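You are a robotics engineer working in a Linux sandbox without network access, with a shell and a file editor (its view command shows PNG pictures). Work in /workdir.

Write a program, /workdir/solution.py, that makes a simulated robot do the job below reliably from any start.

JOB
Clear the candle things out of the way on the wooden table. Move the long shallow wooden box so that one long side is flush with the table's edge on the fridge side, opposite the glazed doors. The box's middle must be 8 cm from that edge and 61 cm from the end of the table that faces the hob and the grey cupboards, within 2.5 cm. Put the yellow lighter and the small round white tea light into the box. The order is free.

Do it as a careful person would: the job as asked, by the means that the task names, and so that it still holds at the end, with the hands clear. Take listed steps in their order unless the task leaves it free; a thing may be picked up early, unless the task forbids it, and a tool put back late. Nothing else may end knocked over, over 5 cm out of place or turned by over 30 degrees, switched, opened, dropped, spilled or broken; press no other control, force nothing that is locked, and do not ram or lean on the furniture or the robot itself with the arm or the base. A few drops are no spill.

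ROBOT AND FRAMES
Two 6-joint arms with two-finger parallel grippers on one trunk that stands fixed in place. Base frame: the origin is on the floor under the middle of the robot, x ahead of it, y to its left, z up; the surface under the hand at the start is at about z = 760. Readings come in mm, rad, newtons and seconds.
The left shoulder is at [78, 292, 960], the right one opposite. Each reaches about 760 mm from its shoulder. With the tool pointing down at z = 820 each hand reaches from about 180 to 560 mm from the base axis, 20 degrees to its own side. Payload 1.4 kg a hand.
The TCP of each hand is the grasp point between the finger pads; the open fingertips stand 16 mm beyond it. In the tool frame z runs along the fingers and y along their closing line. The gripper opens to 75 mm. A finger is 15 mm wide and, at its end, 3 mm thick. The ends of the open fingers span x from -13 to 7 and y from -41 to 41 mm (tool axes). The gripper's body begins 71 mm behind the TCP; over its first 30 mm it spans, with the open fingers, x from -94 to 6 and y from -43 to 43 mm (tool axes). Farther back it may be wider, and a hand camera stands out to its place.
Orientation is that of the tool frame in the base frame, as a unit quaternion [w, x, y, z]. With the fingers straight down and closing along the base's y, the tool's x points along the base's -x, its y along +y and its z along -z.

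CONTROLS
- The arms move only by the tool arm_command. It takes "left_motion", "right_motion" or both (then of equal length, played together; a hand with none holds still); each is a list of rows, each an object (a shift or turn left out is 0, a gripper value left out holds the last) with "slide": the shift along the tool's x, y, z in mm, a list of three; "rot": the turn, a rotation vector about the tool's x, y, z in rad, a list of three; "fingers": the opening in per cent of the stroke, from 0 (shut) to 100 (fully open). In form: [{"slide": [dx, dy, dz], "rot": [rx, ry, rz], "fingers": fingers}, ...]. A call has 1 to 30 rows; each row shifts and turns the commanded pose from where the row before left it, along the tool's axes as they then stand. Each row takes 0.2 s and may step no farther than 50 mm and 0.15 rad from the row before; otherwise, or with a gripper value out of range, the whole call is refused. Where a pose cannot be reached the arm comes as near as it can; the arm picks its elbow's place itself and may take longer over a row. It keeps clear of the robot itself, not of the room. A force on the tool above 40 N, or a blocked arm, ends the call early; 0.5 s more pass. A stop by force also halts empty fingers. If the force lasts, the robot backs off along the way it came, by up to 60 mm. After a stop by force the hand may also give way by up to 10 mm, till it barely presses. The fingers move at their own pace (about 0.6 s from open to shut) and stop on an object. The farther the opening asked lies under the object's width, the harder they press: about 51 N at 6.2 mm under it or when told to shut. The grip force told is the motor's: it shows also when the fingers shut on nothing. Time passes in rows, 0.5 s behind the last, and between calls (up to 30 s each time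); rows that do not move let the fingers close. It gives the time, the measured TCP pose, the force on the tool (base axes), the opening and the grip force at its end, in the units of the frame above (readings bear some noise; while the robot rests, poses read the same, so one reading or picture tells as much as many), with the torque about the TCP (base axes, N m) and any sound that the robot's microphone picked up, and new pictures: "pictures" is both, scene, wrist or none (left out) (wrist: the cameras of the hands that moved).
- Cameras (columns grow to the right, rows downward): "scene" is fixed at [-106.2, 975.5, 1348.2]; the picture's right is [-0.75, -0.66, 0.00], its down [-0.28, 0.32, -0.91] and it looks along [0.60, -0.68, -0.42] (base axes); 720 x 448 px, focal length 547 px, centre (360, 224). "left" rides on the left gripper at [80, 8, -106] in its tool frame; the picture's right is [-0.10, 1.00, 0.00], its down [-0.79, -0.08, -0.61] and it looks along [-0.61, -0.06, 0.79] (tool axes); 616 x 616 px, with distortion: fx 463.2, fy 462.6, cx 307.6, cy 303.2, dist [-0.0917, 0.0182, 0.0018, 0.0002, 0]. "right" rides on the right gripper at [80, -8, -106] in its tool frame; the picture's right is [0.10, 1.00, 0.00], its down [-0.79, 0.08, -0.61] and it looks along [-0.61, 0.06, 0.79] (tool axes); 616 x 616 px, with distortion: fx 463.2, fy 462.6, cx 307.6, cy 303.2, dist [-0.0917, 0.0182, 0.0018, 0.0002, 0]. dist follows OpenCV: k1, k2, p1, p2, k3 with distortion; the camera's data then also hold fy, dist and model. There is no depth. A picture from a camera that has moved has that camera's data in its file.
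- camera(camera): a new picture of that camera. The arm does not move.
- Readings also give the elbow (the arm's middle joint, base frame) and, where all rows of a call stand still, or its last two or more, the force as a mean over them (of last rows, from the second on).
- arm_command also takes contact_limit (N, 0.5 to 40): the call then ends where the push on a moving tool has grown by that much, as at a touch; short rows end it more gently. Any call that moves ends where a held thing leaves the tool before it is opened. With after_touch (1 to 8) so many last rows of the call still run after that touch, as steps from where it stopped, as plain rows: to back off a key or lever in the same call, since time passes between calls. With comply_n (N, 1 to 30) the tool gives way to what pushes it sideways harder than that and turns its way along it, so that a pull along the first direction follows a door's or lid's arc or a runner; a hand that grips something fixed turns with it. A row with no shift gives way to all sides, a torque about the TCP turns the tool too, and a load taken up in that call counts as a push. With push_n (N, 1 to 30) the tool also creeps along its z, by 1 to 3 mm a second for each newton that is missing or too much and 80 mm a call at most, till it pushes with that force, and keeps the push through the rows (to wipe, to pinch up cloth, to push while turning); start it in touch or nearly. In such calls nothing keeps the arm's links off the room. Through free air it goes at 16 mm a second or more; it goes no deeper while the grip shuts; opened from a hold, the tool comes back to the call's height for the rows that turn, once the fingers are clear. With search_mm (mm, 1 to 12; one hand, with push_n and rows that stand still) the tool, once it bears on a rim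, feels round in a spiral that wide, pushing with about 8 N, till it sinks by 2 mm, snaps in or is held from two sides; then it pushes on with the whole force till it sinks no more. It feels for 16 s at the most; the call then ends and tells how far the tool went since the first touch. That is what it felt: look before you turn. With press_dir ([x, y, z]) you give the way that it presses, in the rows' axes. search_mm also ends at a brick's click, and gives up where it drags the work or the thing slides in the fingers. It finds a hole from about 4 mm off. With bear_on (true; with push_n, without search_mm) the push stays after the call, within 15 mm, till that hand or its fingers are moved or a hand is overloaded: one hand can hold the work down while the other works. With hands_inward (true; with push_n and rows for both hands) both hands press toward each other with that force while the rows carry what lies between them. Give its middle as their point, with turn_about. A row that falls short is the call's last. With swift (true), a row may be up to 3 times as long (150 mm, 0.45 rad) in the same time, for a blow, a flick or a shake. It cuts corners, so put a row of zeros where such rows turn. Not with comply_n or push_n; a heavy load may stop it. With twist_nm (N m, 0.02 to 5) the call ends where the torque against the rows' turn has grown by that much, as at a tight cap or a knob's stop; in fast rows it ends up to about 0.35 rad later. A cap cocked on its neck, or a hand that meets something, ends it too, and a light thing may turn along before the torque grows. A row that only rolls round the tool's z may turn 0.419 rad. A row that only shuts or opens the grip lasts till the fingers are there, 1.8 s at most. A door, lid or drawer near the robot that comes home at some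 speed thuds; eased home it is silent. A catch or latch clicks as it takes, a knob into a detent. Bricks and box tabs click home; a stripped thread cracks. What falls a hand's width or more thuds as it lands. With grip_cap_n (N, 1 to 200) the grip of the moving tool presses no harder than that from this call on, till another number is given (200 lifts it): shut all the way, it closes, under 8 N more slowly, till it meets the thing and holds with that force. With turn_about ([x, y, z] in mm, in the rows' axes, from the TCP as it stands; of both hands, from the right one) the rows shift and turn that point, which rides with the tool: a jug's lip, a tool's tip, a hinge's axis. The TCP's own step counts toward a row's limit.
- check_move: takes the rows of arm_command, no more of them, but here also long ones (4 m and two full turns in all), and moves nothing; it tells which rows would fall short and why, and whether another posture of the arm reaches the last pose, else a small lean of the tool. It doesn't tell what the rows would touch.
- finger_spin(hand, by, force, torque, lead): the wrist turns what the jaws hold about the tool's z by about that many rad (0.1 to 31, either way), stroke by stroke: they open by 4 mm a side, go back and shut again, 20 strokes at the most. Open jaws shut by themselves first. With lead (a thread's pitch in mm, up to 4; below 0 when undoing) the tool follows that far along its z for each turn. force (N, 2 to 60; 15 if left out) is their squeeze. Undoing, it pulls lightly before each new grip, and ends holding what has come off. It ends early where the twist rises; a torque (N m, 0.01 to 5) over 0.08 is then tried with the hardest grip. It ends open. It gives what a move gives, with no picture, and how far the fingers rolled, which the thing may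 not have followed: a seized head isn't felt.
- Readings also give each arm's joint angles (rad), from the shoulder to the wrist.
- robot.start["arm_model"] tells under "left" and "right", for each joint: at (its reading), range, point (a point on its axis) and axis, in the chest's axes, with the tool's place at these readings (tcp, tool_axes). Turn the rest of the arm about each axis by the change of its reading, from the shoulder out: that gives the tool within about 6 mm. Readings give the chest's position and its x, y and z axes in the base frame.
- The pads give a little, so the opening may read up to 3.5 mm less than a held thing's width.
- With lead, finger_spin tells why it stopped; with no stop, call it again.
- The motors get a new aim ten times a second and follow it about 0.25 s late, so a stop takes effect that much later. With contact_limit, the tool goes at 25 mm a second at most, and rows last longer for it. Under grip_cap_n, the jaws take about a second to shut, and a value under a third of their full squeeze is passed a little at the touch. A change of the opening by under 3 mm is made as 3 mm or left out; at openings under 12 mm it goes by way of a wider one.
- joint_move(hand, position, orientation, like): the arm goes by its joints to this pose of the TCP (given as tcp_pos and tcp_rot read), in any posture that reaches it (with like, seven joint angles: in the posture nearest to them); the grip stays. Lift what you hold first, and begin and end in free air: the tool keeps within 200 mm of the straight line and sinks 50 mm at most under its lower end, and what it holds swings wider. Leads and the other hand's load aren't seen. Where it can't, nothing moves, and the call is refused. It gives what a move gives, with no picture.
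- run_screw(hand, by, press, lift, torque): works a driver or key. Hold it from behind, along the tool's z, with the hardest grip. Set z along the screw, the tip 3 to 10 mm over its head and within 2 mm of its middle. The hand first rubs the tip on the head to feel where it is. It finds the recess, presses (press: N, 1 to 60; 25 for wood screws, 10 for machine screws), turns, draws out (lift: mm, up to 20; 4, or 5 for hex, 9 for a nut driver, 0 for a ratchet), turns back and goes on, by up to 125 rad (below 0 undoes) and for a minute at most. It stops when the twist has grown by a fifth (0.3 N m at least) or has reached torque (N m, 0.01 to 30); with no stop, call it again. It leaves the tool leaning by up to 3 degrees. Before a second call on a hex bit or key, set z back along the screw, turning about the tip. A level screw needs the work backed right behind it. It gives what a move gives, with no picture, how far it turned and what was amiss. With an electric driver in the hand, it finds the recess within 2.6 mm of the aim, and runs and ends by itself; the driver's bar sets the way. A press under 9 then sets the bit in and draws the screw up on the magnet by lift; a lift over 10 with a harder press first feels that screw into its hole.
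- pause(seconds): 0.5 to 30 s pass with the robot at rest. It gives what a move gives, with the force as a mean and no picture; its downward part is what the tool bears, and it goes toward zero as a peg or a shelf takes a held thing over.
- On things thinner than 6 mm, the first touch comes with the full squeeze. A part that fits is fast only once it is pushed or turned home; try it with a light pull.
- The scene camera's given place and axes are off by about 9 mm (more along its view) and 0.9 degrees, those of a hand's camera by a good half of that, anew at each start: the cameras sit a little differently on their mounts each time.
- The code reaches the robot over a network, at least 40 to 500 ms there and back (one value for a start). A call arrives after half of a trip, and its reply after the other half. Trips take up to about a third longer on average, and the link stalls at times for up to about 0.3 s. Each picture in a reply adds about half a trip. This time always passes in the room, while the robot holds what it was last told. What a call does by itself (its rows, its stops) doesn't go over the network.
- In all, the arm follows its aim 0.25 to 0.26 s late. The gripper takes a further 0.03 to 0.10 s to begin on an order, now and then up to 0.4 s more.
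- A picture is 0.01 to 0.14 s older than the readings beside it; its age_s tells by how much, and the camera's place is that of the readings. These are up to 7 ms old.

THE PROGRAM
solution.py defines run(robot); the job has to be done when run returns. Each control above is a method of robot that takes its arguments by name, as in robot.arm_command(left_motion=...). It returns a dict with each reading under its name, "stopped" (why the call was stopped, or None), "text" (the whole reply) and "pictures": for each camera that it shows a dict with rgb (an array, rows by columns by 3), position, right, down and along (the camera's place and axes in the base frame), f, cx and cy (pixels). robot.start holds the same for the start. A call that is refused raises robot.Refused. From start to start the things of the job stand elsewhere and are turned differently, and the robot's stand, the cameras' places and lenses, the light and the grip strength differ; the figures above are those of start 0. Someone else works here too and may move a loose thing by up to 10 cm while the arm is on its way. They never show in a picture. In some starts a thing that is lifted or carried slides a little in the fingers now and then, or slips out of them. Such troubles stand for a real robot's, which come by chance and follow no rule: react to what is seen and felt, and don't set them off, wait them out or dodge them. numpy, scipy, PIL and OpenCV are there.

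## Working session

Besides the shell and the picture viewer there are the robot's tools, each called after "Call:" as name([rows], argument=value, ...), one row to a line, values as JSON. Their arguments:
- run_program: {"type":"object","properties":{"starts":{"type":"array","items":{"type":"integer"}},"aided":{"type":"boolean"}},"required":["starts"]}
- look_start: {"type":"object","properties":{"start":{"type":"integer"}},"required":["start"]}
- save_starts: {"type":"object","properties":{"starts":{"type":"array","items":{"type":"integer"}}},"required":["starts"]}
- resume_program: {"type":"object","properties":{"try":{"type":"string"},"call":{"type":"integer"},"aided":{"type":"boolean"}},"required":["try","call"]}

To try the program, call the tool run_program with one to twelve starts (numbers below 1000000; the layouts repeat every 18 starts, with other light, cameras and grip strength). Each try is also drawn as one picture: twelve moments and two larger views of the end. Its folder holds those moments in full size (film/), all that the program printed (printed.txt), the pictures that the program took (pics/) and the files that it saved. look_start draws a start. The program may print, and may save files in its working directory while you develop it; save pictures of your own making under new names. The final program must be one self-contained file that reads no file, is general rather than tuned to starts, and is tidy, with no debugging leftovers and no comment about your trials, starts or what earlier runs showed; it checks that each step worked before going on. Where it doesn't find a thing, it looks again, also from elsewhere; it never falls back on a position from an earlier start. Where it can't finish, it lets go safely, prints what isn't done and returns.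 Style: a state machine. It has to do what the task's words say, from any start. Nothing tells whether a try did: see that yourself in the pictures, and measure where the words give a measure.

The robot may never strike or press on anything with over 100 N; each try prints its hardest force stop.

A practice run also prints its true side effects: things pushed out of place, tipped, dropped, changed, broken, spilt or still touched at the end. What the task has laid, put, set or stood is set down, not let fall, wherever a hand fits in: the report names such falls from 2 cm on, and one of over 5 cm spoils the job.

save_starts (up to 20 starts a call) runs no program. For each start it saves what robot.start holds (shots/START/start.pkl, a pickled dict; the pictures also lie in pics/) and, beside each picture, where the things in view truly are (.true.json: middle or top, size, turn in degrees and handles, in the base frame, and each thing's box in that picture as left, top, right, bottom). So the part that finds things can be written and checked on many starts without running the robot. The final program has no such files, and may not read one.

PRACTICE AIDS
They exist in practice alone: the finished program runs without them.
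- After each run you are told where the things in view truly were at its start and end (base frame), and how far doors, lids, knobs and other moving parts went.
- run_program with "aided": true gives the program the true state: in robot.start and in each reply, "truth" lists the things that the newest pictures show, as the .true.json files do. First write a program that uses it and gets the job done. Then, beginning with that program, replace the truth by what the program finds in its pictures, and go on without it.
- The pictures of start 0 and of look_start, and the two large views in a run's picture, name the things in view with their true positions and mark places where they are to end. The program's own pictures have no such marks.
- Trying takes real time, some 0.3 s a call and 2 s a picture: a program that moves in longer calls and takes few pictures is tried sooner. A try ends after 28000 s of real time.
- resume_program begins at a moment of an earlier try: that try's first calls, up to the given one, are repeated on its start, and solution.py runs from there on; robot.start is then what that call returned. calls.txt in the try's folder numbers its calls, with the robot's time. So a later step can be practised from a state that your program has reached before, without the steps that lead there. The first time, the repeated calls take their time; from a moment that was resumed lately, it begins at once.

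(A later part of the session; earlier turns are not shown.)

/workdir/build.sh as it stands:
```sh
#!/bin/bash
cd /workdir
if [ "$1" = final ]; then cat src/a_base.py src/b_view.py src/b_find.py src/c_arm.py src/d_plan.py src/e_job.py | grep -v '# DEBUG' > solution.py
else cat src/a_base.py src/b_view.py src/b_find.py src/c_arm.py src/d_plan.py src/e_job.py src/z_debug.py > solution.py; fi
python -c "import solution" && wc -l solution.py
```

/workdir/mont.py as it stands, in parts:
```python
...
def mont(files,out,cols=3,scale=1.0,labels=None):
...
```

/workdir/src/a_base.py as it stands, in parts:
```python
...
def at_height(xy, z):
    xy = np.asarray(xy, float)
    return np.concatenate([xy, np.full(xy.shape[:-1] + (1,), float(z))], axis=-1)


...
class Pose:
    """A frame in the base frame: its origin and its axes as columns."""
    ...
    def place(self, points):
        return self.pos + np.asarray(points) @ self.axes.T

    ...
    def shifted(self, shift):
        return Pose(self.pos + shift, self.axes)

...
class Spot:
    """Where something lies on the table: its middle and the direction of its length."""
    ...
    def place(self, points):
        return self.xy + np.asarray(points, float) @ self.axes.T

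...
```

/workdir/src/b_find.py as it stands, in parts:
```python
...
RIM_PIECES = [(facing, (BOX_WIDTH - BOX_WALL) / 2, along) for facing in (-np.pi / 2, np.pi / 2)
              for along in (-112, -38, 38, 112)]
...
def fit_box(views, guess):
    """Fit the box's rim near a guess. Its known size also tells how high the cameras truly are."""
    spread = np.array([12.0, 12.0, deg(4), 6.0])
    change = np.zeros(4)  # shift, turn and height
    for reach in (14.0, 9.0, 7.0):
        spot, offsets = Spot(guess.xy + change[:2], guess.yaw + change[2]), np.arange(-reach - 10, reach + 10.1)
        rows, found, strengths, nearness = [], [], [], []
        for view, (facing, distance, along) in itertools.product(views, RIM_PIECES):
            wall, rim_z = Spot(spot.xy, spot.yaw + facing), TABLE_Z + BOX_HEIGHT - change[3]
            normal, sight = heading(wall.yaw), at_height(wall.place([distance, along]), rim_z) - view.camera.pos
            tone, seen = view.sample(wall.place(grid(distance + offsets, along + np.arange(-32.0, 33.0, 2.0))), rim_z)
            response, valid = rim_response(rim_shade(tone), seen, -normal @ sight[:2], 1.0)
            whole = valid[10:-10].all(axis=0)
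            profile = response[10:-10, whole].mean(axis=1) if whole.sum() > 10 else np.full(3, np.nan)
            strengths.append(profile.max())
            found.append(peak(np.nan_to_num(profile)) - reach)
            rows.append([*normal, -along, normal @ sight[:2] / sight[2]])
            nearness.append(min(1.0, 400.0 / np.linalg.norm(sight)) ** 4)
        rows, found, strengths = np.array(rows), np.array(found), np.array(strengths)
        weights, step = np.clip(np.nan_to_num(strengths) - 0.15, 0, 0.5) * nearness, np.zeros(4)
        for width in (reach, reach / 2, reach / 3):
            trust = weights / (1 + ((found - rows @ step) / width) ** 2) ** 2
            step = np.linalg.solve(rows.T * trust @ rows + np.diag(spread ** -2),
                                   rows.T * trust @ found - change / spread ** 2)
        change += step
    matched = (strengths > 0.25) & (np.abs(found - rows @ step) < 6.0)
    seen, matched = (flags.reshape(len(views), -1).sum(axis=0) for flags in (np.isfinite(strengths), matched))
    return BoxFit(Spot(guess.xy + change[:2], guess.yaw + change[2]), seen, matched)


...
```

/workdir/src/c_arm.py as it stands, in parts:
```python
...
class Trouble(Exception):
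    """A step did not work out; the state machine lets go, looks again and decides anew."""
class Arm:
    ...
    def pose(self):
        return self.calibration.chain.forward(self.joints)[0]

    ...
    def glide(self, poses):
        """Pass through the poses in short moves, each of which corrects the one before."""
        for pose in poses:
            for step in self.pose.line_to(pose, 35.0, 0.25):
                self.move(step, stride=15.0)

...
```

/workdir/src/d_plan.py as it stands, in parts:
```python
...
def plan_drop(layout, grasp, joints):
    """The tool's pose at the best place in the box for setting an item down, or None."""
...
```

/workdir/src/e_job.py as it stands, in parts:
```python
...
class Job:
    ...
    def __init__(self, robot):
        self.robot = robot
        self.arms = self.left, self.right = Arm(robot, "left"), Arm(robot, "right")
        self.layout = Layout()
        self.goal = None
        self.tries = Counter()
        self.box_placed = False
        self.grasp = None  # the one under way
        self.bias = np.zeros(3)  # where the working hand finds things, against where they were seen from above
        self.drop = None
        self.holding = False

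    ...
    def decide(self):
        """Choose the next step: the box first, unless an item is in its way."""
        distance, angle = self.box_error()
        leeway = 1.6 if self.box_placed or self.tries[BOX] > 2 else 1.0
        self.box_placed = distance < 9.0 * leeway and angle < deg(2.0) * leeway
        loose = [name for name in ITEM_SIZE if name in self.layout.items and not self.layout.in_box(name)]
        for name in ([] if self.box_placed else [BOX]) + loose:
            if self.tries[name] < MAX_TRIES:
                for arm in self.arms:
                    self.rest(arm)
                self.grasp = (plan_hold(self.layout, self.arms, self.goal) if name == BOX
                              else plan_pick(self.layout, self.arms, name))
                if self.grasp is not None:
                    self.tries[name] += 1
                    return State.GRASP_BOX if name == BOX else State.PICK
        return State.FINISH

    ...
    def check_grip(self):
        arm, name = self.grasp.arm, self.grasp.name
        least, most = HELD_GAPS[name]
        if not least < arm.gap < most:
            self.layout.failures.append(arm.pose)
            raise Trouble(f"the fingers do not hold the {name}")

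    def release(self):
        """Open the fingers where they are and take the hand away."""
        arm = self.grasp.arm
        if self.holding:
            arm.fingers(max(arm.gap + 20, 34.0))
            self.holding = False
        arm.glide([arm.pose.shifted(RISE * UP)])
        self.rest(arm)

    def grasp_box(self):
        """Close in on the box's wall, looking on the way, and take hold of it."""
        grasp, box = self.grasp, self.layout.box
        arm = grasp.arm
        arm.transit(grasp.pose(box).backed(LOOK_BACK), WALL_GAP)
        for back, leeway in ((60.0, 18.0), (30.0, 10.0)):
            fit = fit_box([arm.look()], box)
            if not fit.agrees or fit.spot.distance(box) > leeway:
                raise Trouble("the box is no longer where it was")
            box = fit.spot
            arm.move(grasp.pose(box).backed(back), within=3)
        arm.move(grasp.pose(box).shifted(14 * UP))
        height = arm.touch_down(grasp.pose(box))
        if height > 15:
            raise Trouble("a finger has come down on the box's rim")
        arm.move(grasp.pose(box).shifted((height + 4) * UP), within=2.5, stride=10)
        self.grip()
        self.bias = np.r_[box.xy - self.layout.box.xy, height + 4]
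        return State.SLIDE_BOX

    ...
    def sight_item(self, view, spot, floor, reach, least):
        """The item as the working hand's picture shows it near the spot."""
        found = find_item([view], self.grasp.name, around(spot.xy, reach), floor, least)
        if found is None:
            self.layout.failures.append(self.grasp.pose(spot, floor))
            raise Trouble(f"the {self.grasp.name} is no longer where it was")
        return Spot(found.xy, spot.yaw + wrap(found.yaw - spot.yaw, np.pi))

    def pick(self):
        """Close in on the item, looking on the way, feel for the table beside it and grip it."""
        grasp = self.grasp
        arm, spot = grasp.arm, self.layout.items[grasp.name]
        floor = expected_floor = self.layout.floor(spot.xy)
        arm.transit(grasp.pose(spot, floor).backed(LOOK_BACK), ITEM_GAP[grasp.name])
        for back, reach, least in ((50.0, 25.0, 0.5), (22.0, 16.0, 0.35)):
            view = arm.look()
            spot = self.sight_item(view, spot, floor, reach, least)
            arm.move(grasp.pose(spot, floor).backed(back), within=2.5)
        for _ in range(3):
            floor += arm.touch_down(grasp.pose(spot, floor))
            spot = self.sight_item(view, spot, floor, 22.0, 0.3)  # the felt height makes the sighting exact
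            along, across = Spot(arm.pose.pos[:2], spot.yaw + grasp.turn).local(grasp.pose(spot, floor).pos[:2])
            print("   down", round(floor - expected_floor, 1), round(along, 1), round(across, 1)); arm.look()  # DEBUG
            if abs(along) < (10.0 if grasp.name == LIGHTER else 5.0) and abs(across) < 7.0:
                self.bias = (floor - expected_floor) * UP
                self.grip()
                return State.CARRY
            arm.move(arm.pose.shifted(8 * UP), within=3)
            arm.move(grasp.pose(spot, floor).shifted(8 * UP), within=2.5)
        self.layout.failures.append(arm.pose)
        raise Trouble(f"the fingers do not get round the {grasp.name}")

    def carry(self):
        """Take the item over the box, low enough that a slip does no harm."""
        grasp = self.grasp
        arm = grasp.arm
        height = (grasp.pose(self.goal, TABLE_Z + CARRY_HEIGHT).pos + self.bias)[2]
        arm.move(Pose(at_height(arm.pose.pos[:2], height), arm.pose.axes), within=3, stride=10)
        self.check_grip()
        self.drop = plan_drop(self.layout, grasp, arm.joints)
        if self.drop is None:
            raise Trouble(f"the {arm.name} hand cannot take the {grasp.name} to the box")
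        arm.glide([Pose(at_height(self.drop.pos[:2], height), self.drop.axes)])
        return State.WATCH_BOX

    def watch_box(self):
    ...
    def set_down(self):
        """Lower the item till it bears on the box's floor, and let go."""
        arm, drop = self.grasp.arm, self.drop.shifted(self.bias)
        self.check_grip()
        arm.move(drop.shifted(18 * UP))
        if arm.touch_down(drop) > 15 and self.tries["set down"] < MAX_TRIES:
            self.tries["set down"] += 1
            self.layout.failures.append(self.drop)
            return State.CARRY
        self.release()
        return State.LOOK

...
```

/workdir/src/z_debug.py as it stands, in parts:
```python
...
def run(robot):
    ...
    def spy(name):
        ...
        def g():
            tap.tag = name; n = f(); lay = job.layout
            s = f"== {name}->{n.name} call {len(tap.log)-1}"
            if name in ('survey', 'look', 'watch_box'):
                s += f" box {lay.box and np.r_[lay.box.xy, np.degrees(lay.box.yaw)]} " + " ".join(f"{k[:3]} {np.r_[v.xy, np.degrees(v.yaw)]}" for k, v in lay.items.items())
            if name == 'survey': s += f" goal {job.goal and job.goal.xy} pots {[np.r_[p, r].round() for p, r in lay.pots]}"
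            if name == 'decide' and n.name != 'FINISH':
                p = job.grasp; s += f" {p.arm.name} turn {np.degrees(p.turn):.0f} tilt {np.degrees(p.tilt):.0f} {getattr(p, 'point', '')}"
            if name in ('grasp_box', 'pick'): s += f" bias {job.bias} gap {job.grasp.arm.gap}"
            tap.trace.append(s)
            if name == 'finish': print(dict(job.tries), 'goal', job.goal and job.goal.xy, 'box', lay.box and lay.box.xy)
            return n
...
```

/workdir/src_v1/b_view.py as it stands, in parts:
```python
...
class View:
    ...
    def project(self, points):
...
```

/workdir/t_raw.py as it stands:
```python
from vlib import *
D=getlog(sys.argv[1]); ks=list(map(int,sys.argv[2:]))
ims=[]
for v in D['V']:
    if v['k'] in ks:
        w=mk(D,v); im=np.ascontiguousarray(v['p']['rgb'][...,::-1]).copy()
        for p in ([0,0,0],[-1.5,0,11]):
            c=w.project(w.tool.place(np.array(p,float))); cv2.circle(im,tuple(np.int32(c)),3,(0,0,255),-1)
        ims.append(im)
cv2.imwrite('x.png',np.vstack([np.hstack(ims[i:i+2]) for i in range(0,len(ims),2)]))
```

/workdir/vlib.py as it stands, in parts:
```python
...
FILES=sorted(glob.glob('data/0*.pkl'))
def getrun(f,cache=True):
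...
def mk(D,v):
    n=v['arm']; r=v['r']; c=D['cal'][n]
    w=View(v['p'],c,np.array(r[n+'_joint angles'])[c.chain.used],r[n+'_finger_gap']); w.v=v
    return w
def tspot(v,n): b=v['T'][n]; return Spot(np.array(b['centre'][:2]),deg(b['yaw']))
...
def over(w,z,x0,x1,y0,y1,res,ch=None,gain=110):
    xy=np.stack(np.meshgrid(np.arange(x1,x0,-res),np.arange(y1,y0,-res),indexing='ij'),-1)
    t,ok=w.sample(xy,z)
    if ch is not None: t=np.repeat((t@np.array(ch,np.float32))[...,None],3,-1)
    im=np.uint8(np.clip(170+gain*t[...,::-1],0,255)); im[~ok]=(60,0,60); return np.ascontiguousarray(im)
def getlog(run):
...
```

View /workdir/runs/014_start21/film.png

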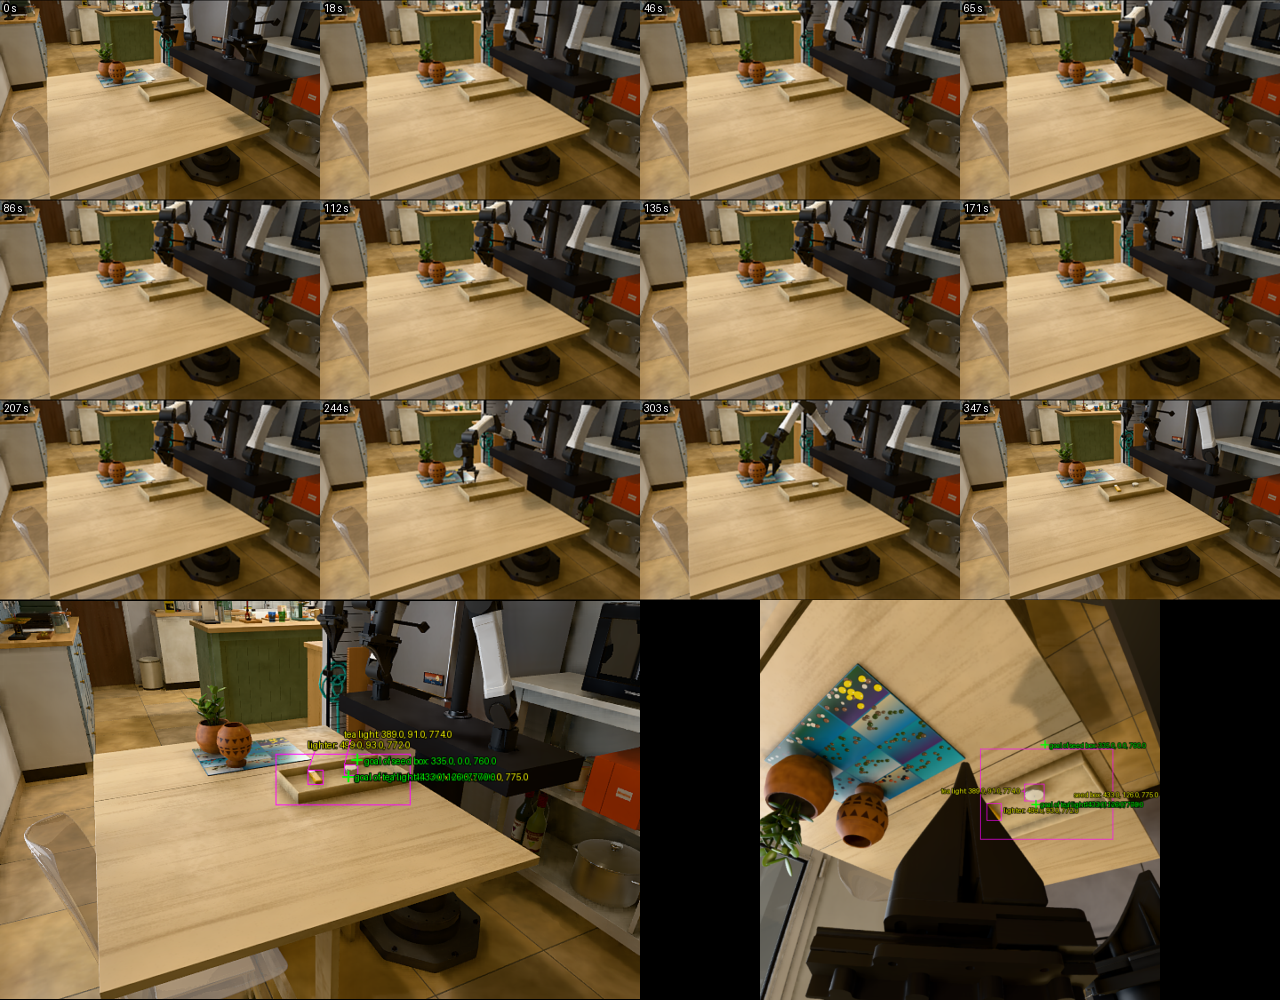

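```bash
cd /workdir && cat > t_gb.py <<'E'
from vlib import *
D=getlog(sys.argv[1]); tags=sys.argv[2].split(',')
for n,c in D['cal'].items(): print(n,np.degrees(c.nominal.rest-c.chain.rest),c.camera_shift,np.degrees(c.camera_turn))
for v in D['V']:
    if v['tag'] in tags and 'seed box' in v['T']:
        w=mk(D,v); t=tspot(v,'seed box'); f=fit_box([w],t)
        print(v['k'],v['tag'],v['arm'],'tool',w.tool.pos,'err',f.spot.xy-t.xy,round(np.degrees(f.spot.yaw-t.yaw),1),'seen',f.seen,'m',f.matched,f.agrees)
E
python t_gb.py 014_start21 survey,grasp_box | head -26; python t_raw.py 014_start21 20 24 35 65; grep camera runs/014_start21/trace.txt | head -22 | tr '\n' ';'
```

```text
left [ 0.   0.   0.   1.   3.6 -3.3] [2.8 2.5 1.9] [ 0.  -0.4  0. ]
right [ 0.   0.   0.   0.  -0.1 -4.1] [ 0.6 -1.5  0.5] [ 0.1 -0.  -0. ]
2 survey right tool [ 242.2  -87.9 1023.7] err [ 5.4 -0.7] 0.0 seen [1 1 0 0 1 1 1 1 0 0 1 1] m [1 1 0 0 1 1 1 1 0 0 1 1] True
4 survey right tool [ 329.5 -197.5 1084.5] err [ 8.1 -5.9] -0.7 seen [0 1 1 1 1 1 0 0 1 1 0 0] m [0 1 1 1 1 1 0 0 1 1 0 0] True
6 survey right tool [ 275.2 -238.2 1052.2] err [ 7.2 -4. ] 0.2 seen [1 1 0 0 0 0 1 1 0 0 1 1] m [1 1 0 0 0 0 1 1 0 0 1 1] True
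8 survey left tool [ 222.7  493.3 1023.3] err [-7.   5.6] 1.7 seen [0 0 0 0 1 0 0 0 0 1 0 0] m [0 0 0 0 1 0 0 0 0 1 0 0] True
10 survey left tool [ 259.3  282.7 1052.5] err [10.1 -2.9] 0.4 seen [0 1 1 1 1 1 1 1 1 1 1 1] m [0 1 1 1 1 1 1 1 1 1 1 1] True
12 survey left tool [ 330.5  225.  1080.9] err [ 8.1 -5.5] -0.9 seen [1 1 1 1 1 1 0 0 1 1 0 0] m [1 1 1 1 1 1 0 0 1 1 0 0] True
14 survey left tool [ 248.2  190.9 1021.2] err [ 8.4 -5.9] 0.0 seen [1 1 0 0 1 1 1 1 0 0 1 1] m [1 1 0 0 1 1 1 1 0 0 1 1] True
16 survey left tool [ 250.1   52.  1023. ] err [13. -7.] -0.2 seen [1 1 0 0 1 1 1 1 0 1 1 1] m [1 1 0 0 1 1 1 1 0 1 1 1] True
20 grasp_box right tool [418.1  44.1 893.1] err [9.  2.8] -0.4 seen [0 1 1 1 1 1 0 0 1 0 0 0] m [0 1 1 0 1 1 0 0 1 0 0 0] True
25 grasp_box right tool [424.3  52.9 840.5] err [5.3 1.5] -1.8 seen [0 1 1 1 1 0 0 0 1 0 0 0] m [0 1 0 0 1 0 0 0 1 0 0 0] False
35 grasp_box right tool [418.   44.8 892.2] err [9.8 2.7] -0.5 seen [0 1 1 1 1 1 0 0 1 0 0 0] m [0 1 1 0 1 1 0 0 1 0 0 0] True
40 grasp_box right tool [427.4  53.8 844. ] err [5.1 2.1] -2.0 seen [0 1 1 1 1 0 0 0 1 0 0 0] m [0 1 0 0 1 0 0 0 1 0 0 0] False
50 grasp_box right tool [417.6  41.1 891.5] err [9.9 2.1] -0.5 seen [0 1 1 1 1 1 0 0 1 0 0 0] m [0 1 1 0 1 1 0 0 1 0 0 0] True
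55 grasp_box right tool [426.4  52.4 840.7] err [5.9 1.2] -2.1 seen [0 1 1 1 1 0 0 0 1 0 0 0] m [0 1 0 0 1 0 0 0 1 0 0 0] False
65 grasp_box right tool [419.3  42.5 891.9] err [9.8 2.2] -0.4 seen [0 1 1 1 1 1 0 0 1 0 0 0] m [0 1 1 0 1 1 0 0 1 0 0 0] True
67 grasp_box right tool [428.5  53.8 844.3] err [5.  1.7] -2.2 seen [0 1 1 1 1 0 0 0 1 0 0 0] m [0 1 0 0 1 0 0 0 1 0 0 0] False
77 grasp_box right tool [418.1  40.4 891.5] err [9.8 1.9] -0.4 seen [0 1 1 1 1 1 0 0 1 0 0 0] m [0 1 1 0 1 1 0 0 1 0 0 0] True
79 grasp_box right tool [428.9  53.7 844.3] err [4.8 1.8] -2.0 seen [0 1 1 1 1 0 0 0 1 0 0 0] m [0 1 0 0 1 0 0 0 1 0 0 0] False
89 grasp_box right tool [417.7  41.6 887.2] err [9.9 2.6] -0.4 seen [0 1 1 1 1 1 0 0 1 0 0 0] m [0 1 1 0 1 1 0 0 1 0 0 0] True
92 grasp_box right tool [427.3  54.2 839.5] err [4.9 1.7] -2.1 seen [0 1 1 1 1 0 0 0 1 0 0 0] m [0 1 0 0 1 0 0 0 1 0 0 0] False
102 grasp_box right tool [414.4  42.9 888.3] err [9.8 1.8] -0.5 seen [0 1 1 1 1 1 0 0 1 0 0 0] m [0 1 1 0 1 1 0 0 1 0 0 0] True
107 grasp_box right tool [428.1  53.6 839.9] err [6.2 0.8] -2.2 seen [0 1 1 1 1 0 0 0 1 0 0 0] m [0 1 0 0 1 0 0 0 1 0 0 0] False
117 grasp_box right tool [419.2  42.2 892.4] err [9.6 2.4] -0.4 seen [0 1 1 1 1 1 0 0 1 0 0 0] m [0 1 1 0 1 1 0 0 1 0 0 0] True
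119 grasp_box right tool [429.2  54.9 843. ] err [5.  1.8] -2.0 seen [0 1 1 1 1 0 0 0 1 0 0 0] m [0 1 0 0 1 0 0 0 1 0 0 0] False
2 survey camera right;4 survey camera right;6 survey camera right;8 survey camera left;10 survey camera left;12 survey camera left;14 survey camera left;16 survey camera left;20 grasp_box camera right;25 grasp_box camera right;30 look camera left;32 look camera left;35 grasp_box camera right;40 grasp_box camera right;45 look camera left;47 look camera left;50 grasp_box camera right;55 grasp_box camera right;60 look camera left;62 look camera left;65 grasp_box camera right;67 grasp_box camera right;Traceback (most recent call last):
  File "/workdir/t_raw.py", line 10, in <module>
    cv2.imwrite('x.png',np.vstack([np.hstack(ims[i:i+2]) for i in range(0,len(ims),2)]))
                        ~~~~~~~~~^^^^^^^^^^^^^^^^^^^^^^^^^^^^^^^^^^^^^^^^^^^^^^^^^^^^^^
    return _nx.concatenate(arrs, 0, dtype=dtype, casting=casting)
           ~~~~~~~~~~~~~~~^^^^^^^^^^^^^^^^^^^^^^^^^^^^^^^^^^^^^^^
ValueError: all the input array dimensions except for the concatenation axis must match exactly, but along dimension 1, the array at index 0 has size 1232 and the array at index 1 has size 616
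```

```bash
cd /workdir && cat > t_gb2.py <<'E'
from vlib import *
D=getlog(sys.argv[1]); ks=list(map(int,sys.argv[2:])); ims=[]
for v in D['V']:
    if v['k'] in ks:
        w=mk(D,v); t=tspot(v,'seed box'); f=fit_box([w],t); im=np.ascontiguousarray(v['p']['rgb'][...,::-1]).copy()
        for i,(facing,dist,along) in enumerate(RIM_PIECES):
            wall=Spot(f.spot.xy,f.spot.yaw+facing); p=w.project(at_height(wall.place([[dist,along-32],[dist,along+32]]),790))
            if f.seen[i]: cv2.line(im,tuple(np.int32(p[0])),tuple(np.int32(p[1])),(0,200,0) if f.matched[i] else (0,0,255),1)
        ims.append(im)
        x,y=t.xy; ims.append(cv2.resize(over(w,790,x-200,x+200,y-200,y+200,1.0,[0,-1.3,2.0]),(616,616)))
mont(ims,'x.png',2)
E
python t_gb2.py 014_start21 20 25
```

```text
(no output)
```

View /workdir/x.png

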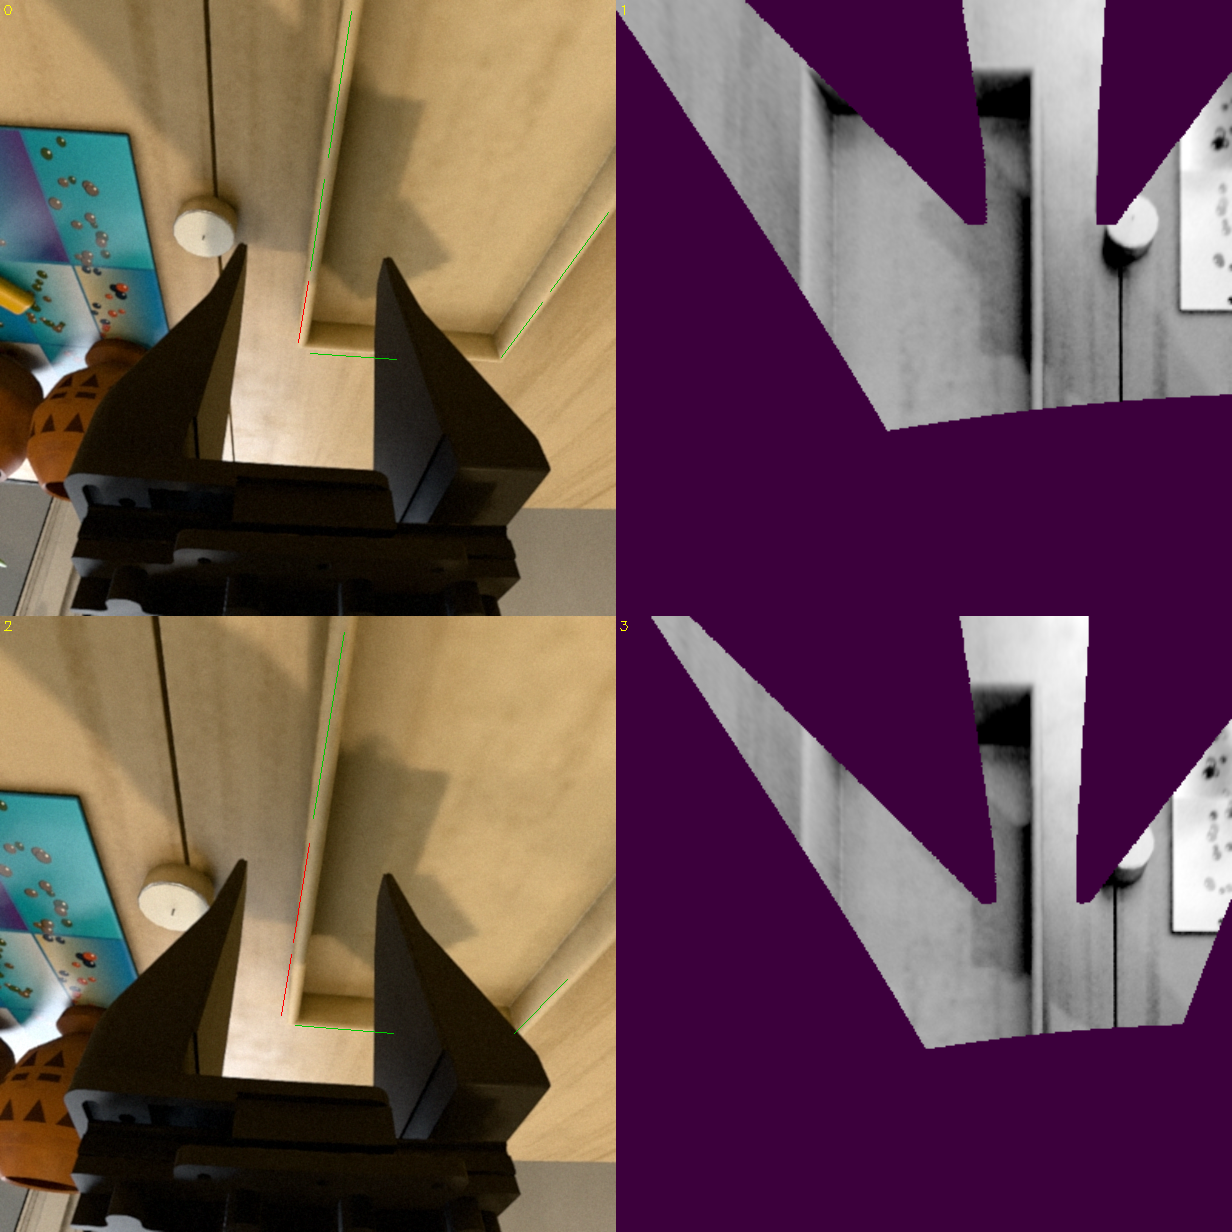

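```bash
cd /workdir && cat t_trk.py; ls data | wc -l; python - <<'E'
from vlib import *
from collections import Counter
D=getrun(FILES[0]); print(Counter(v['tag'] for v in D['V']))
E
```

```text
from vlib import *
from multiprocessing import Pool
def one(f):
    D=getrun(f); out=[]; rng=np.random.default_rng(0)
    for v in D['V']:
        tg=v['tag'].split()[0]
        if tg not in('boxlook','boxhover','over','watch','held','check','set'): continue
        w=mk(D,v); t=tspot(v,'seed box')
        g=Spot(t.xy+rng.normal(0,4,2),t.yaw+rng.normal(0,.015)); r=fit_box([w],g)
        fa=[]
        for i in range(12):
            g2=Spot(t.xy+heading(rng.uniform(0,6.3))*rng.uniform(40,100),t.yaw); q=fit_box([w],g2); fa.append(q.agrees and q.spot.distance(g2)<12)
        out.append(dict(run=f[5:-4],k=v['k'],tag=tg+v['arm'][0],e=np.r_[r.spot.xy-t.xy,np.degrees(wrap(r.spot.yaw-t.yaw,np.pi))],ag=r.agrees,co=r.complete,seen=r.seen,m=r.matched,fa=np.mean(fa)))
    return out
if __name__=='__main__':
    with Pool(2) as p: R=sum(p.map(one,FILES),[])
    for tag in sorted({r['tag'] for r in R}):
        Q=[r for r in R if r['tag']==tag]; E=np.array([r['e'] for r in Q if r['ag']] or [[0,0,0.]])
        print(tag.ljust(10),len(Q),'agrees',sum(r['ag'] for r in Q),'complete',sum(r['co'] for r in Q),'seen',np.percentile([r['seen'].sum() for r in Q],[0,50]),'err',E.mean(0),E.std(0),np.abs(E).max(0),'false',round(np.mean([r['fa'] for r in Q]),2))
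    for r in [r for r in R if not r['ag'] and r['tag'][:3] not in('set','hel')][:30]: print(r['run'],r['k'],r['tag'],r['e'],''.join('#' if m else '.' if s else '_' for s,m in zip(r['seen'],r['m'])))
37
Counter({'survey': 9, 'check': 6, 'hover tea light': 3, 'start': 2, 'held': 2, 'look tea light': 2, 'hover lighter': 2, 'boxlook': 1, 'boxhover': 1, 'observe': 1, 'down tea light': 1, 'grip tea light': 1, 'lifted tea light': 1, 'over tea light': 1, 'watch tea light': 1, 'set tea light': 1, 'look lighter': 1, 'down lighter': 1, 'grip lighter': 1, 'lifted lighter': 1, 'over lighter': 1, 'watch lighter': 1, 'set lighter': 1})
```

```bash
cd /workdir && python t_trk.py | head -24 | cut -c1-170; python - <<'E'
f='src/b_find.py'; s=open(f).read()
a='''    seen, matched = (flags.reshape(len(views), -1).sum(axis=0) for flags in (np.isfinite(strengths), matched))
'''
b='''    seen = matched | np.isfinite(strengths) & (np.abs(rows[:, 3]) > 0.15)  # seen from right above, a wall may not show
    seen, matched = (flags.reshape(len(views), -1).sum(axis=0) for flags in (seen, matched))
'''
assert a in s; open(f,'w').write(s.replace(a,b))
E
echo; python t_trk.py | head -24 | cut -c1-170
```

```text
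boxhoverl  23 agrees 23 complete 0 seen [1. 3.] err [-0.3 -3.8 -0.4] [5.  1.8 0.6] [8.1 7.8 1.6] false 0.23
boxlookl   23 agrees 23 complete 0 seen [4. 6.] err [ 2.2 -2.9 -0.3] [3.8 1.9 0.4] [9.4 7.2 0.8] false 0.14
checkl     48 agrees 46 complete 18 seen [7. 9.] err [0.7 1.5 0. ] [4.5 2.3 0.9] [17.   5.8  4.1] false 0.01
checkr     48 agrees 48 complete 18 seen [7. 9.] err [ 1.7 -3.9 -0.3] [2.  2.3 0.3] [6.6 7.9 0.7] false 0.01
heldl      16 agrees 16 complete 0 seen [1. 1.] err [0.8 2.7 0.1] [2.6 2.3 0.4] [7.1 5.3 1.4] false 0.26
heldr      16 agrees 7 complete 2 seen [8. 9.] err [ 1.6 -1.2 -0.3] [2.  3.2 0.2] [4.3 5.5 0.6] false 0.0
overl      13 agrees 11 complete 0 seen [2. 3.] err [-2.  -3.4  0.5] [3.6 5.3 1.2] [ 7.1 11.1  2.7] false 0.04
overr      19 agrees 15 complete 0 seen [2. 4.] err [2.1 1.1 0.1] [5.  3.1 1.2] [14.2  7.2  2.9] false 0.14
setl       13 agrees 11 complete 0 seen [1. 2.] err [ 5.4 -2.8  0.6] [3.6 0.4 1.4] [13.1  3.5  3.8] false 0.22
setr       19 agrees 5 complete 0 seen [0. 2.] err [ 1.8 -2.2 -0.2] [3.2 3.2 0.6] [8.  6.4 1.2] false 0.13
watchl     19 agrees 18 complete 6 seen [7. 9.] err [0.7 1.4 0. ] [4.9 2.3 0.4] [17.4  6.3  0.8] false 0.0
watchr     13 agrees 13 complete 6 seen [8. 9.] err [ 1.5 -2.8 -0.3] [1.7 2.7 0.3] [5.1 6.8 0.7] false 0.01
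009_start3 60 checkl [-14.7  -1.    1.6] ##...___####
009_start3 91 watchl [-14.9  -0.3   1.7] ##.#.___#.##
010_start13 81 overl [-10.1  -4.1  -0.5] ______.#_#__
010_start13 93 checkl [-8.   1.2 -3.9] ####.___.#.#
010_start9 89 overl [  0.8 -12.3   1.8] ______.#_#__
010_start9 129 overr [  8.9 -11.1  -2.8] ____##_____.
011_start10 129 overr [ 9.2 -9.9  0.9] _____#_____.
011_start16 132 overr [10.3 -9.8  2.3] ____##_____.
011_start17 123 overr [ 17.9 -15.6   2. ] ##__..___#__

boxhoverl  23 agrees 23 complete 0 seen [1. 3.] err [-0.3 -3.8 -0.4] [5.  1.8 0.6] [8.1 7.8 1.6] false 0.25
boxlookl   23 agrees 23 complete 0 seen [4. 6.] err [ 2.2 -2.9 -0.3] [3.8 1.9 0.4] [9.4 7.2 0.8] false 0.2
checkl     48 agrees 46 complete 18 seen [7. 9.] err [0.7 1.5 0. ] [4.5 2.3 0.9] [17.   5.8  4.1] false 0.01
checkr     48 agrees 48 complete 18 seen [7. 9.] err [ 1.7 -3.9 -0.3] [2.  2.3 0.3] [6.6 7.9 0.7] false 0.02
heldl      16 agrees 16 complete 0 seen [1. 1.] err [0.8 2.7 0.1] [2.6 2.3 0.4] [7.1 5.3 1.4] false 0.26
heldr      16 agrees 8 complete 2 seen [6.  8.5] err [ 1.5 -0.9 -0.3] [1.9 3.1 0.2] [4.3 5.5 0.6] false 0.0
overl      13 agrees 11 complete 0 seen [2. 3.] err [-2.  -3.4  0.5] [3.6 5.3 1.2] [ 7.1 11.1  2.7] false 0.04
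overr      19 agrees 16 complete 0 seen [2. 3.] err [3.1 0.  0.2] [6.1 5.  1.3] [17.9 15.6  2.9] false 0.14
setl       13 agrees 11 complete 0 seen [1. 2.] err [ 5.4 -2.8  0.6] [3.6 0.4 1.4] [13.1  3.5  3.8] false 0.24
setr       19 agrees 5 complete 0 seen [0. 2.] err [ 1.8 -2.2 -0.2] [3.2 3.2 0.6] [8.  6.4 1.2] false 0.14
watchl     19 agrees 18 complete 6 seen [7. 9.] err [0.7 1.4 0. ] [4.9 2.3 0.4] [17.4  6.3  0.8] false 0.01
watchr     13 agrees 13 complete 6 seen [8. 9.] err [ 1.5 -2.8 -0.3] [1.7 2.7 0.3] [5.1 6.8 0.7] false 0.01
009_start3 60 checkl [-14.7  -1.    1.6] ##...___####
009_start3 91 watchl [-14.9  -0.3   1.7] ##.#.___#.##
010_start13 81 overl [-10.1  -4.1  -0.5] ______.#_#__
010_start13 93 checkl [-8.   1.2 -3.9] ####.___.#.#
010_start9 89 overl [  0.8 -12.3   1.8] ______.#_#__
010_start9 129 overr [  8.9 -11.1  -2.8] ____##_____.
011_start10 129 overr [ 9.2 -9.9  0.9] _____#_____.
011_start16 132 overr [10.3 -9.8  2.3] ____##_____.
```

```bash
cd /workdir && cat > ed.py <<'E'
def sub(f,a,b):
    f='src/'+{'a':'a_base','v':'b_view','f':'b_find','c':'c_arm','p':'d_plan','j':'e_job','z':'z_debug'}[f]+'.py'
    s=open(f).read(); assert s.count(a)==1,(f,a,s.count(a)); open(f,'w').write(s.replace(a,b))
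E
python - <<'E'
from ed import sub
sub('j','''        self.bias = np.zeros(3)  # where the working hand finds things, against where they were seen from above
        self.drop = None
''','''        self.aim = None  # the pose at which its hand is to grip or to let go
        self.bias = np.zeros(3)  # where that hand finds things, against where they were seen from above
''')
sub('j','''                    self.tries[name] += 1
''','''                    self.tries[name] += 1
                    self.aim = self.grasp.pose(self.layout.items.get(name, self.layout.box))
''')
sub('j','''            self.layout.failures.append(arm.pose)
            raise Trouble(f"the fingers do not hold''','''            raise Trouble(f"the fingers do not hold''')
sub('j','''        for back, leeway in ((60.0, 18.0), (30.0, 10.0)):''','''        for back, leeway in ((60.0, 25.0), (30.0, 12.0)):''')
sub('j','''            self.layout.failures.append(self.grasp.pose(spot, floor))
''','')
sub('j','''        self.layout.failures.append(arm.pose)
        raise Trouble(f"the fingers do not get''','''        raise Trouble(f"the fingers do not get''')
sub('j','''        self.drop = plan_drop(self.layout, grasp, arm.joints)
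        if self.drop is None:
            raise Trouble(f"the {arm.name} hand cannot take the {grasp.name} to the box")
        arm.glide([Pose(at_height(self.drop.pos[:2], height), self.drop.axes)])
''','''        drop = plan_drop(self.layout, grasp, arm.joints)
        if drop is None:
            raise Trouble(f"the {arm.name} hand cannot take the {grasp.name} to the box")
        self.aim = drop
        arm.glide([Pose(at_height(drop.pos[:2], height), drop.axes)])
''')
sub('j','self.grasp.arm, self.drop.shifted(self.bias)','self.grasp.arm, self.aim.shifted(self.bias)')
sub('j','self.layout.failures.append(self.drop)','self.layout.failures.append(self.aim)')
sub('j','''            arm = self.grasp.arm
            if self.holding and self.grasp.name''','''            arm = self.grasp.arm
            self.layout.failures.append(self.aim)
            if self.holding and self.grasp.name''')
sub('z',"{getattr(p, 'point', '')}","{np.array(p.point)}")
E
./build.sh
```

```text
1272 solution.py
```

Call:
run_program(starts=[21,22,23,24,25,26,27,28], aided=true)

```text
start 21: the program ran to its end; ended at 292 s after 198 calls; force stops 0; side effects: none; picture: runs/015_start21/film.png
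truly, at the start (base frame, mm): seed box middle [433.0, 127.0, 775.0], turned 0.0 degrees; drop-leaf table top [650.0, 280.0, 760.0], turned 0.0 degrees; lighter middle [564.0, -185.0, 769.0], turned 42.0 degrees; tea light middle [502.0, -17.0, 767.0], turned -174.0 degrees; glass table mat middle [600.0, -173.0, 762.0], turned 0.0 degrees; carved coconut bowl middle [662.0, -102.0, 823.0], turned 0.0 degrees; jade plant middle [690.0, -225.0, 854.0], turned 0.0 degrees
truly, at the end (base frame, mm): seed box middle [324.0, 4.0, 775.0], turned -90.0 degrees; drop-leaf table top [650.0, 280.0, 760.0], turned 0.0 degrees; lighter middle [329.0, 37.0, 772.0], turned 51.0 degrees; tea light middle [335.0, -65.0, 774.0], turned -166.0 degrees; glass table mat middle [600.0, -173.0, 762.0], turned 0.0 degrees
GRASP_BOX: the box is no longer where it was
Done: the box is in its place with both things in it
{'box': 3, 'troubles': 1, 'tea light': 1, 'lighter': 1} goal [339.1  -4.6] box [338.6  -4.8]

start 22: the program ran to its end; ended at 181 s after 141 calls; force stops 0; side effects: none; picture: runs/015_start22/film.png
truly, at the start (base frame, mm): seed box middle [518.0, 260.0, 775.0], turned 0.0 degrees; drop-leaf table top [650.0, 330.0, 760.0], turned 0.0 degrees; lighter middle [564.0, -135.0, 769.0], turned 42.0 degrees; tea light middle [608.0, 100.0, 767.0], turned -126.0 degrees; glass table mat middle [600.0, -123.0, 762.0], turned 0.0 degrees; carved coconut bowl middle [662.0, -52.0, 823.0], turned 0.0 degrees
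truly, at the end (base frame, mm): seed box middle [335.0, 51.0, 775.0], turned -90.0 degrees; drop-leaf table top [650.0, 330.0, 760.0], turned 0.0 degrees; lighter middle [328.0, -17.0, 772.0], turned 47.0 degrees; tea light middle [335.0, 108.0, 774.0], turned -141.0 degrees; glass table mat middle [600.0, -123.0, 762.0], turned 0.0 degrees
truly, parts that move: table leaf turns from 0 (shut) to 90 (open) degrees: -0 at the start, -0 to -0 on the way, -0 at the end
Done: the box is in its place with both things in it
{'box': 1, 'tea light': 1, 'lighter': 1} goal [331.5  54.3] box [337.4  47.8]

start 23: the program ran to its end; ended at 194 s after 164 calls; force stops 0; side effects: none; picture: runs/015_start23/film.png
truly, at the start (base frame, mm): seed box middle [485.0, 237.0, 775.0], turned 0.0 degrees; drop-leaf table top [650.0, 280.0, 760.0], turned 0.0 degrees; lighter middle [564.0, -185.0, 769.0], turned 42.0 degrees; tea light middle [558.0, 47.0, 767.0], turned 77.0 degrees; glass table mat middle [600.0, -173.0, 762.0], turned 0.0 degrees; carved coconut bowl middle [662.0, -102.0, 823.0], turned 0.0 degrees
truly, at the end (base frame, mm): seed box middle [331.0, 13.0, 775.0], turned -90.0 degrees; drop-leaf table top [650.0, 280.0, 760.0], turned 0.0 degrees; lighter middle [326.0, -59.0, 772.0], turned 43.0 degrees; tea light middle [333.0, 69.0, 774.0], turned 63.0 degrees; glass table mat middle [600.0, -173.0, 762.0], turned 0.0 degrees
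truly, parts that move: table leaf turns from 0 (shut) to 90 (open) degrees: -0 at the start, -0 to -0 on the way, -0 at the end
GRASP_BOX: the box is no longer where it was
Done: the box is in its place with both things in it
{'box': 2, 'troubles': 1, 'tea light': 1, 'lighter': 1} goal [333.7   4.3] box [335.8   9.3]

start 24: the program ran to its end; ended at 169 s after 143 calls; force stops 0; side effects: none; picture: runs/015_start24/film.png
truly, at the start (base frame, mm): seed box middle [364.0, 188.0, 775.0], turned 0.0 degrees; drop-leaf table top [650.0, 280.0, 760.0], turned 0.0 degrees; lighter middle [564.0, -185.0, 769.0], turned 42.0 degrees; tea light middle [506.0, -15.0, 767.0], turned -78.0 degrees; glass table mat middle [600.0, -173.0, 762.0], turned 0.0 degrees; carved coconut bowl middle [662.0, -102.0, 823.0], turned 0.0 degrees; jade plant middle [690.0, -225.0, 854.0], turned 0.0 degrees
truly, at the end (base frame, mm): seed box middle [327.0, -2.0, 775.0], turned 90.0 degrees; drop-leaf table top [650.0, 280.0, 760.0], turned 0.0 degrees; lighter middle [344.0, 27.0, 772.0], turned 90.0 degrees; tea light middle [341.0, -68.0, 774.0], turned -70.0 degrees; glass table mat middle [600.0, -173.0, 762.0], turned 0.0 degrees
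truly, parts that move: table leaf turns from 0 (shut) to 90 (open) degrees: -0 at the start, -0 to -0 on the way, -0 at the end
Done: the box is in its place with both things in it
{'box': 1, 'tea light': 1, 'lighter': 1} goal [338.5  -3.7] box [343.1  -8.7]

start 25: the program ran to its end; ended at 420 s after 357 calls; force stops 1, the hardest at 42 N; side effects: none; picture: runs/015_start25/film.png
truly, at the start (base frame, mm): seed box middle [476.0, 323.0, 775.0], turned 0.0 degrees; drop-leaf table top [650.0, 330.0, 760.0], turned 0.0 degrees; lighter middle [564.0, -135.0, 769.0], turned 42.0 degrees; tea light middle [594.0, 97.0, 767.0], turned -117.0 degrees; glass table mat middle [600.0, -123.0, 762.0], turned 0.0 degrees; carved coconut bowl middle [662.0, -52.0, 823.0], turned 0.0 degrees
truly, at the end (base frame, mm): seed box middle [339.0, 59.0, 775.0], turned -90.0 degrees; drop-leaf table top [650.0, 330.0, 760.0], turned 0.0 degrees; lighter middle [537.0, -138.0, 769.0], turned 24.0 degrees; tea light middle [325.0, 116.0, 774.0], turned -133.0 degrees; glass table mat middle [600.0, -123.0, 762.0], turned 0.0 degrees
truly, parts that move: table leaf turns from 0 (shut) to 90 (open) degrees: -0 at the start, -0 to -0 on the way, -0 at the end
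SLIDE_BOX: stopped in row 1 (left hand): the force on the tool passed its limit at 42 N (the readings are from after the stop); th
PICK: the fingers do not hold the lighter
PICK: the lighter is no longer where it was
PICK: the fingers do not hold the lighter
PICK: the fingers do not hold the lighter
PICK: the lighter is no longer where it was
PICK: the lighter is no longer where it was
PICK: the fingers do not hold the lighter
PICK: the fingers do not hold the lighter
Not done: the lighter is not in the box
{'box': 2, 'troubles': 9, 'tea light': 1, 'lighter': 8} goal [322.3  62.3] box [326.8  57.9]

start 26: the program ran to its end; ended at 225 s after 149 calls; force stops 0; side effects: none; picture: runs/015_start26/film.png
truly, at the start (base frame, mm): seed box middle [443.0, 184.0, 775.0], turned 0.0 degrees; drop-leaf table top [650.0, 330.0, 760.0], turned 0.0 degrees; lighter middle [564.0, -135.0, 769.0], turned 42.0 degrees; tea light middle [505.0, 27.0, 767.0], turned -15.0 degrees; glass table mat middle [600.0, -123.0, 762.0], turned 0.0 degrees; carved coconut bowl middle [662.0, -52.0, 823.0], turned 0.0 degrees
truly, at the end (base frame, mm): seed box middle [331.0, 51.0, 775.0], turned -90.0 degrees; drop-leaf table top [650.0, 330.0, 760.0], turned 0.0 degrees; lighter middle [329.0, -15.0, 772.0], turned 47.0 degrees; tea light middle [333.0, 106.0, 774.0], turned 1.0 degrees; glass table mat middle [600.0, -123.0, 762.0], turned 0.0 degrees
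truly, parts that move: table leaf turns from 0 (shut) to 90 (open) degrees: -0 at the start, -0 to -0 on the way, -0 at the end
Done: the box is in its place with both things in it
{'box': 1, 'tea light': 1, 'lighter': 1} goal [332.1  52.7] box [334.3  50.3]

start 27: the program ran to its end; ended at 172 s after 143 calls; force stops 0; side effects: none; picture: runs/015_start27/film.png
truly, at the start (base frame, mm): seed box middle [377.0, 175.0, 775.0], turned 0.0 degrees; drop-leaf table top [650.0, 330.0, 760.0], turned 0.0 degrees; lighter middle [564.0, -135.0, 769.0], turned 42.0 degrees; tea light middle [608.0, 70.0, 767.0], turned -165.0 degrees; glass table mat middle [600.0, -123.0, 762.0], turned 0.0 degrees; carved coconut bowl middle [662.0, -52.0, 823.0], turned 0.0 degrees; jade plant middle [690.0, -175.0, 854.0], turned 0.0 degrees
truly, at the end (base frame, mm): seed box middle [330.0, 54.0, 775.0], turned 90.0 degrees; drop-leaf table top [650.0, 330.0, 760.0], turned 0.0 degrees; lighter middle [325.0, -17.0, 772.0], turned 47.0 degrees; tea light middle [331.0, 109.0, 774.0], turned -178.0 degrees; glass table mat middle [600.0, -123.0, 762.0], turned 0.0 degrees
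truly, parts that move: table leaf turns from 0 (shut) to 90 (open) degrees: -0 at the start, -0 to -0 on the way, -0 at the end
Done: the box is in its place with both things in it
{'box': 1, 'tea light': 1, 'lighter': 1} goal [332.2  52. ] box [333.3  49.2]

start 28: the program ran to its end; ended at 288 s after 232 calls; force stops 0; side effects: none; picture: runs/015_start28/film.png
truly, at the start (base frame, mm): seed box middle [507.0, 326.0, 775.0], turned 0.0 degrees; drop-leaf table top [650.0, 380.0, 760.0], turned 0.0 degrees; lighter middle [564.0, -85.0, 769.0], turned 42.0 degrees; tea light middle [534.0, 86.0, 767.0], turned 143.0 degrees; glass table mat middle [600.0, -73.0, 762.0], turned 0.0 degrees; carved coconut bowl middle [662.0, -2.0, 823.0], turned 0.0 degrees
truly, at the end (base frame, mm): seed box middle [329.0, 101.0, 775.0], turned -90.0 degrees; drop-leaf table top [650.0, 380.0, 760.0], turned 0.0 degrees; lighter middle [326.0, 30.0, 772.0], turned 51.0 degrees; tea light middle [332.0, 158.0, 774.0], turned 128.0 degrees; glass table mat middle [600.0, -73.0, 762.0], turned 0.0 degrees
truly, parts that move: table leaf turns from 0 (shut) to 90 (open) degrees: -0 at the start, -0 to -0 on the way, -0 at the end
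PICK: the fingers do not hold the tea light
PICK: the tea light is no longer where it was
PICK: the lighter is no longer where it was
Done: the box is in its place with both things in it
{'box': 2, 'tea light': 3, 'troubles': 3, 'lighter': 2} goal [333.9  98.8] box [335.7  99.2]
```

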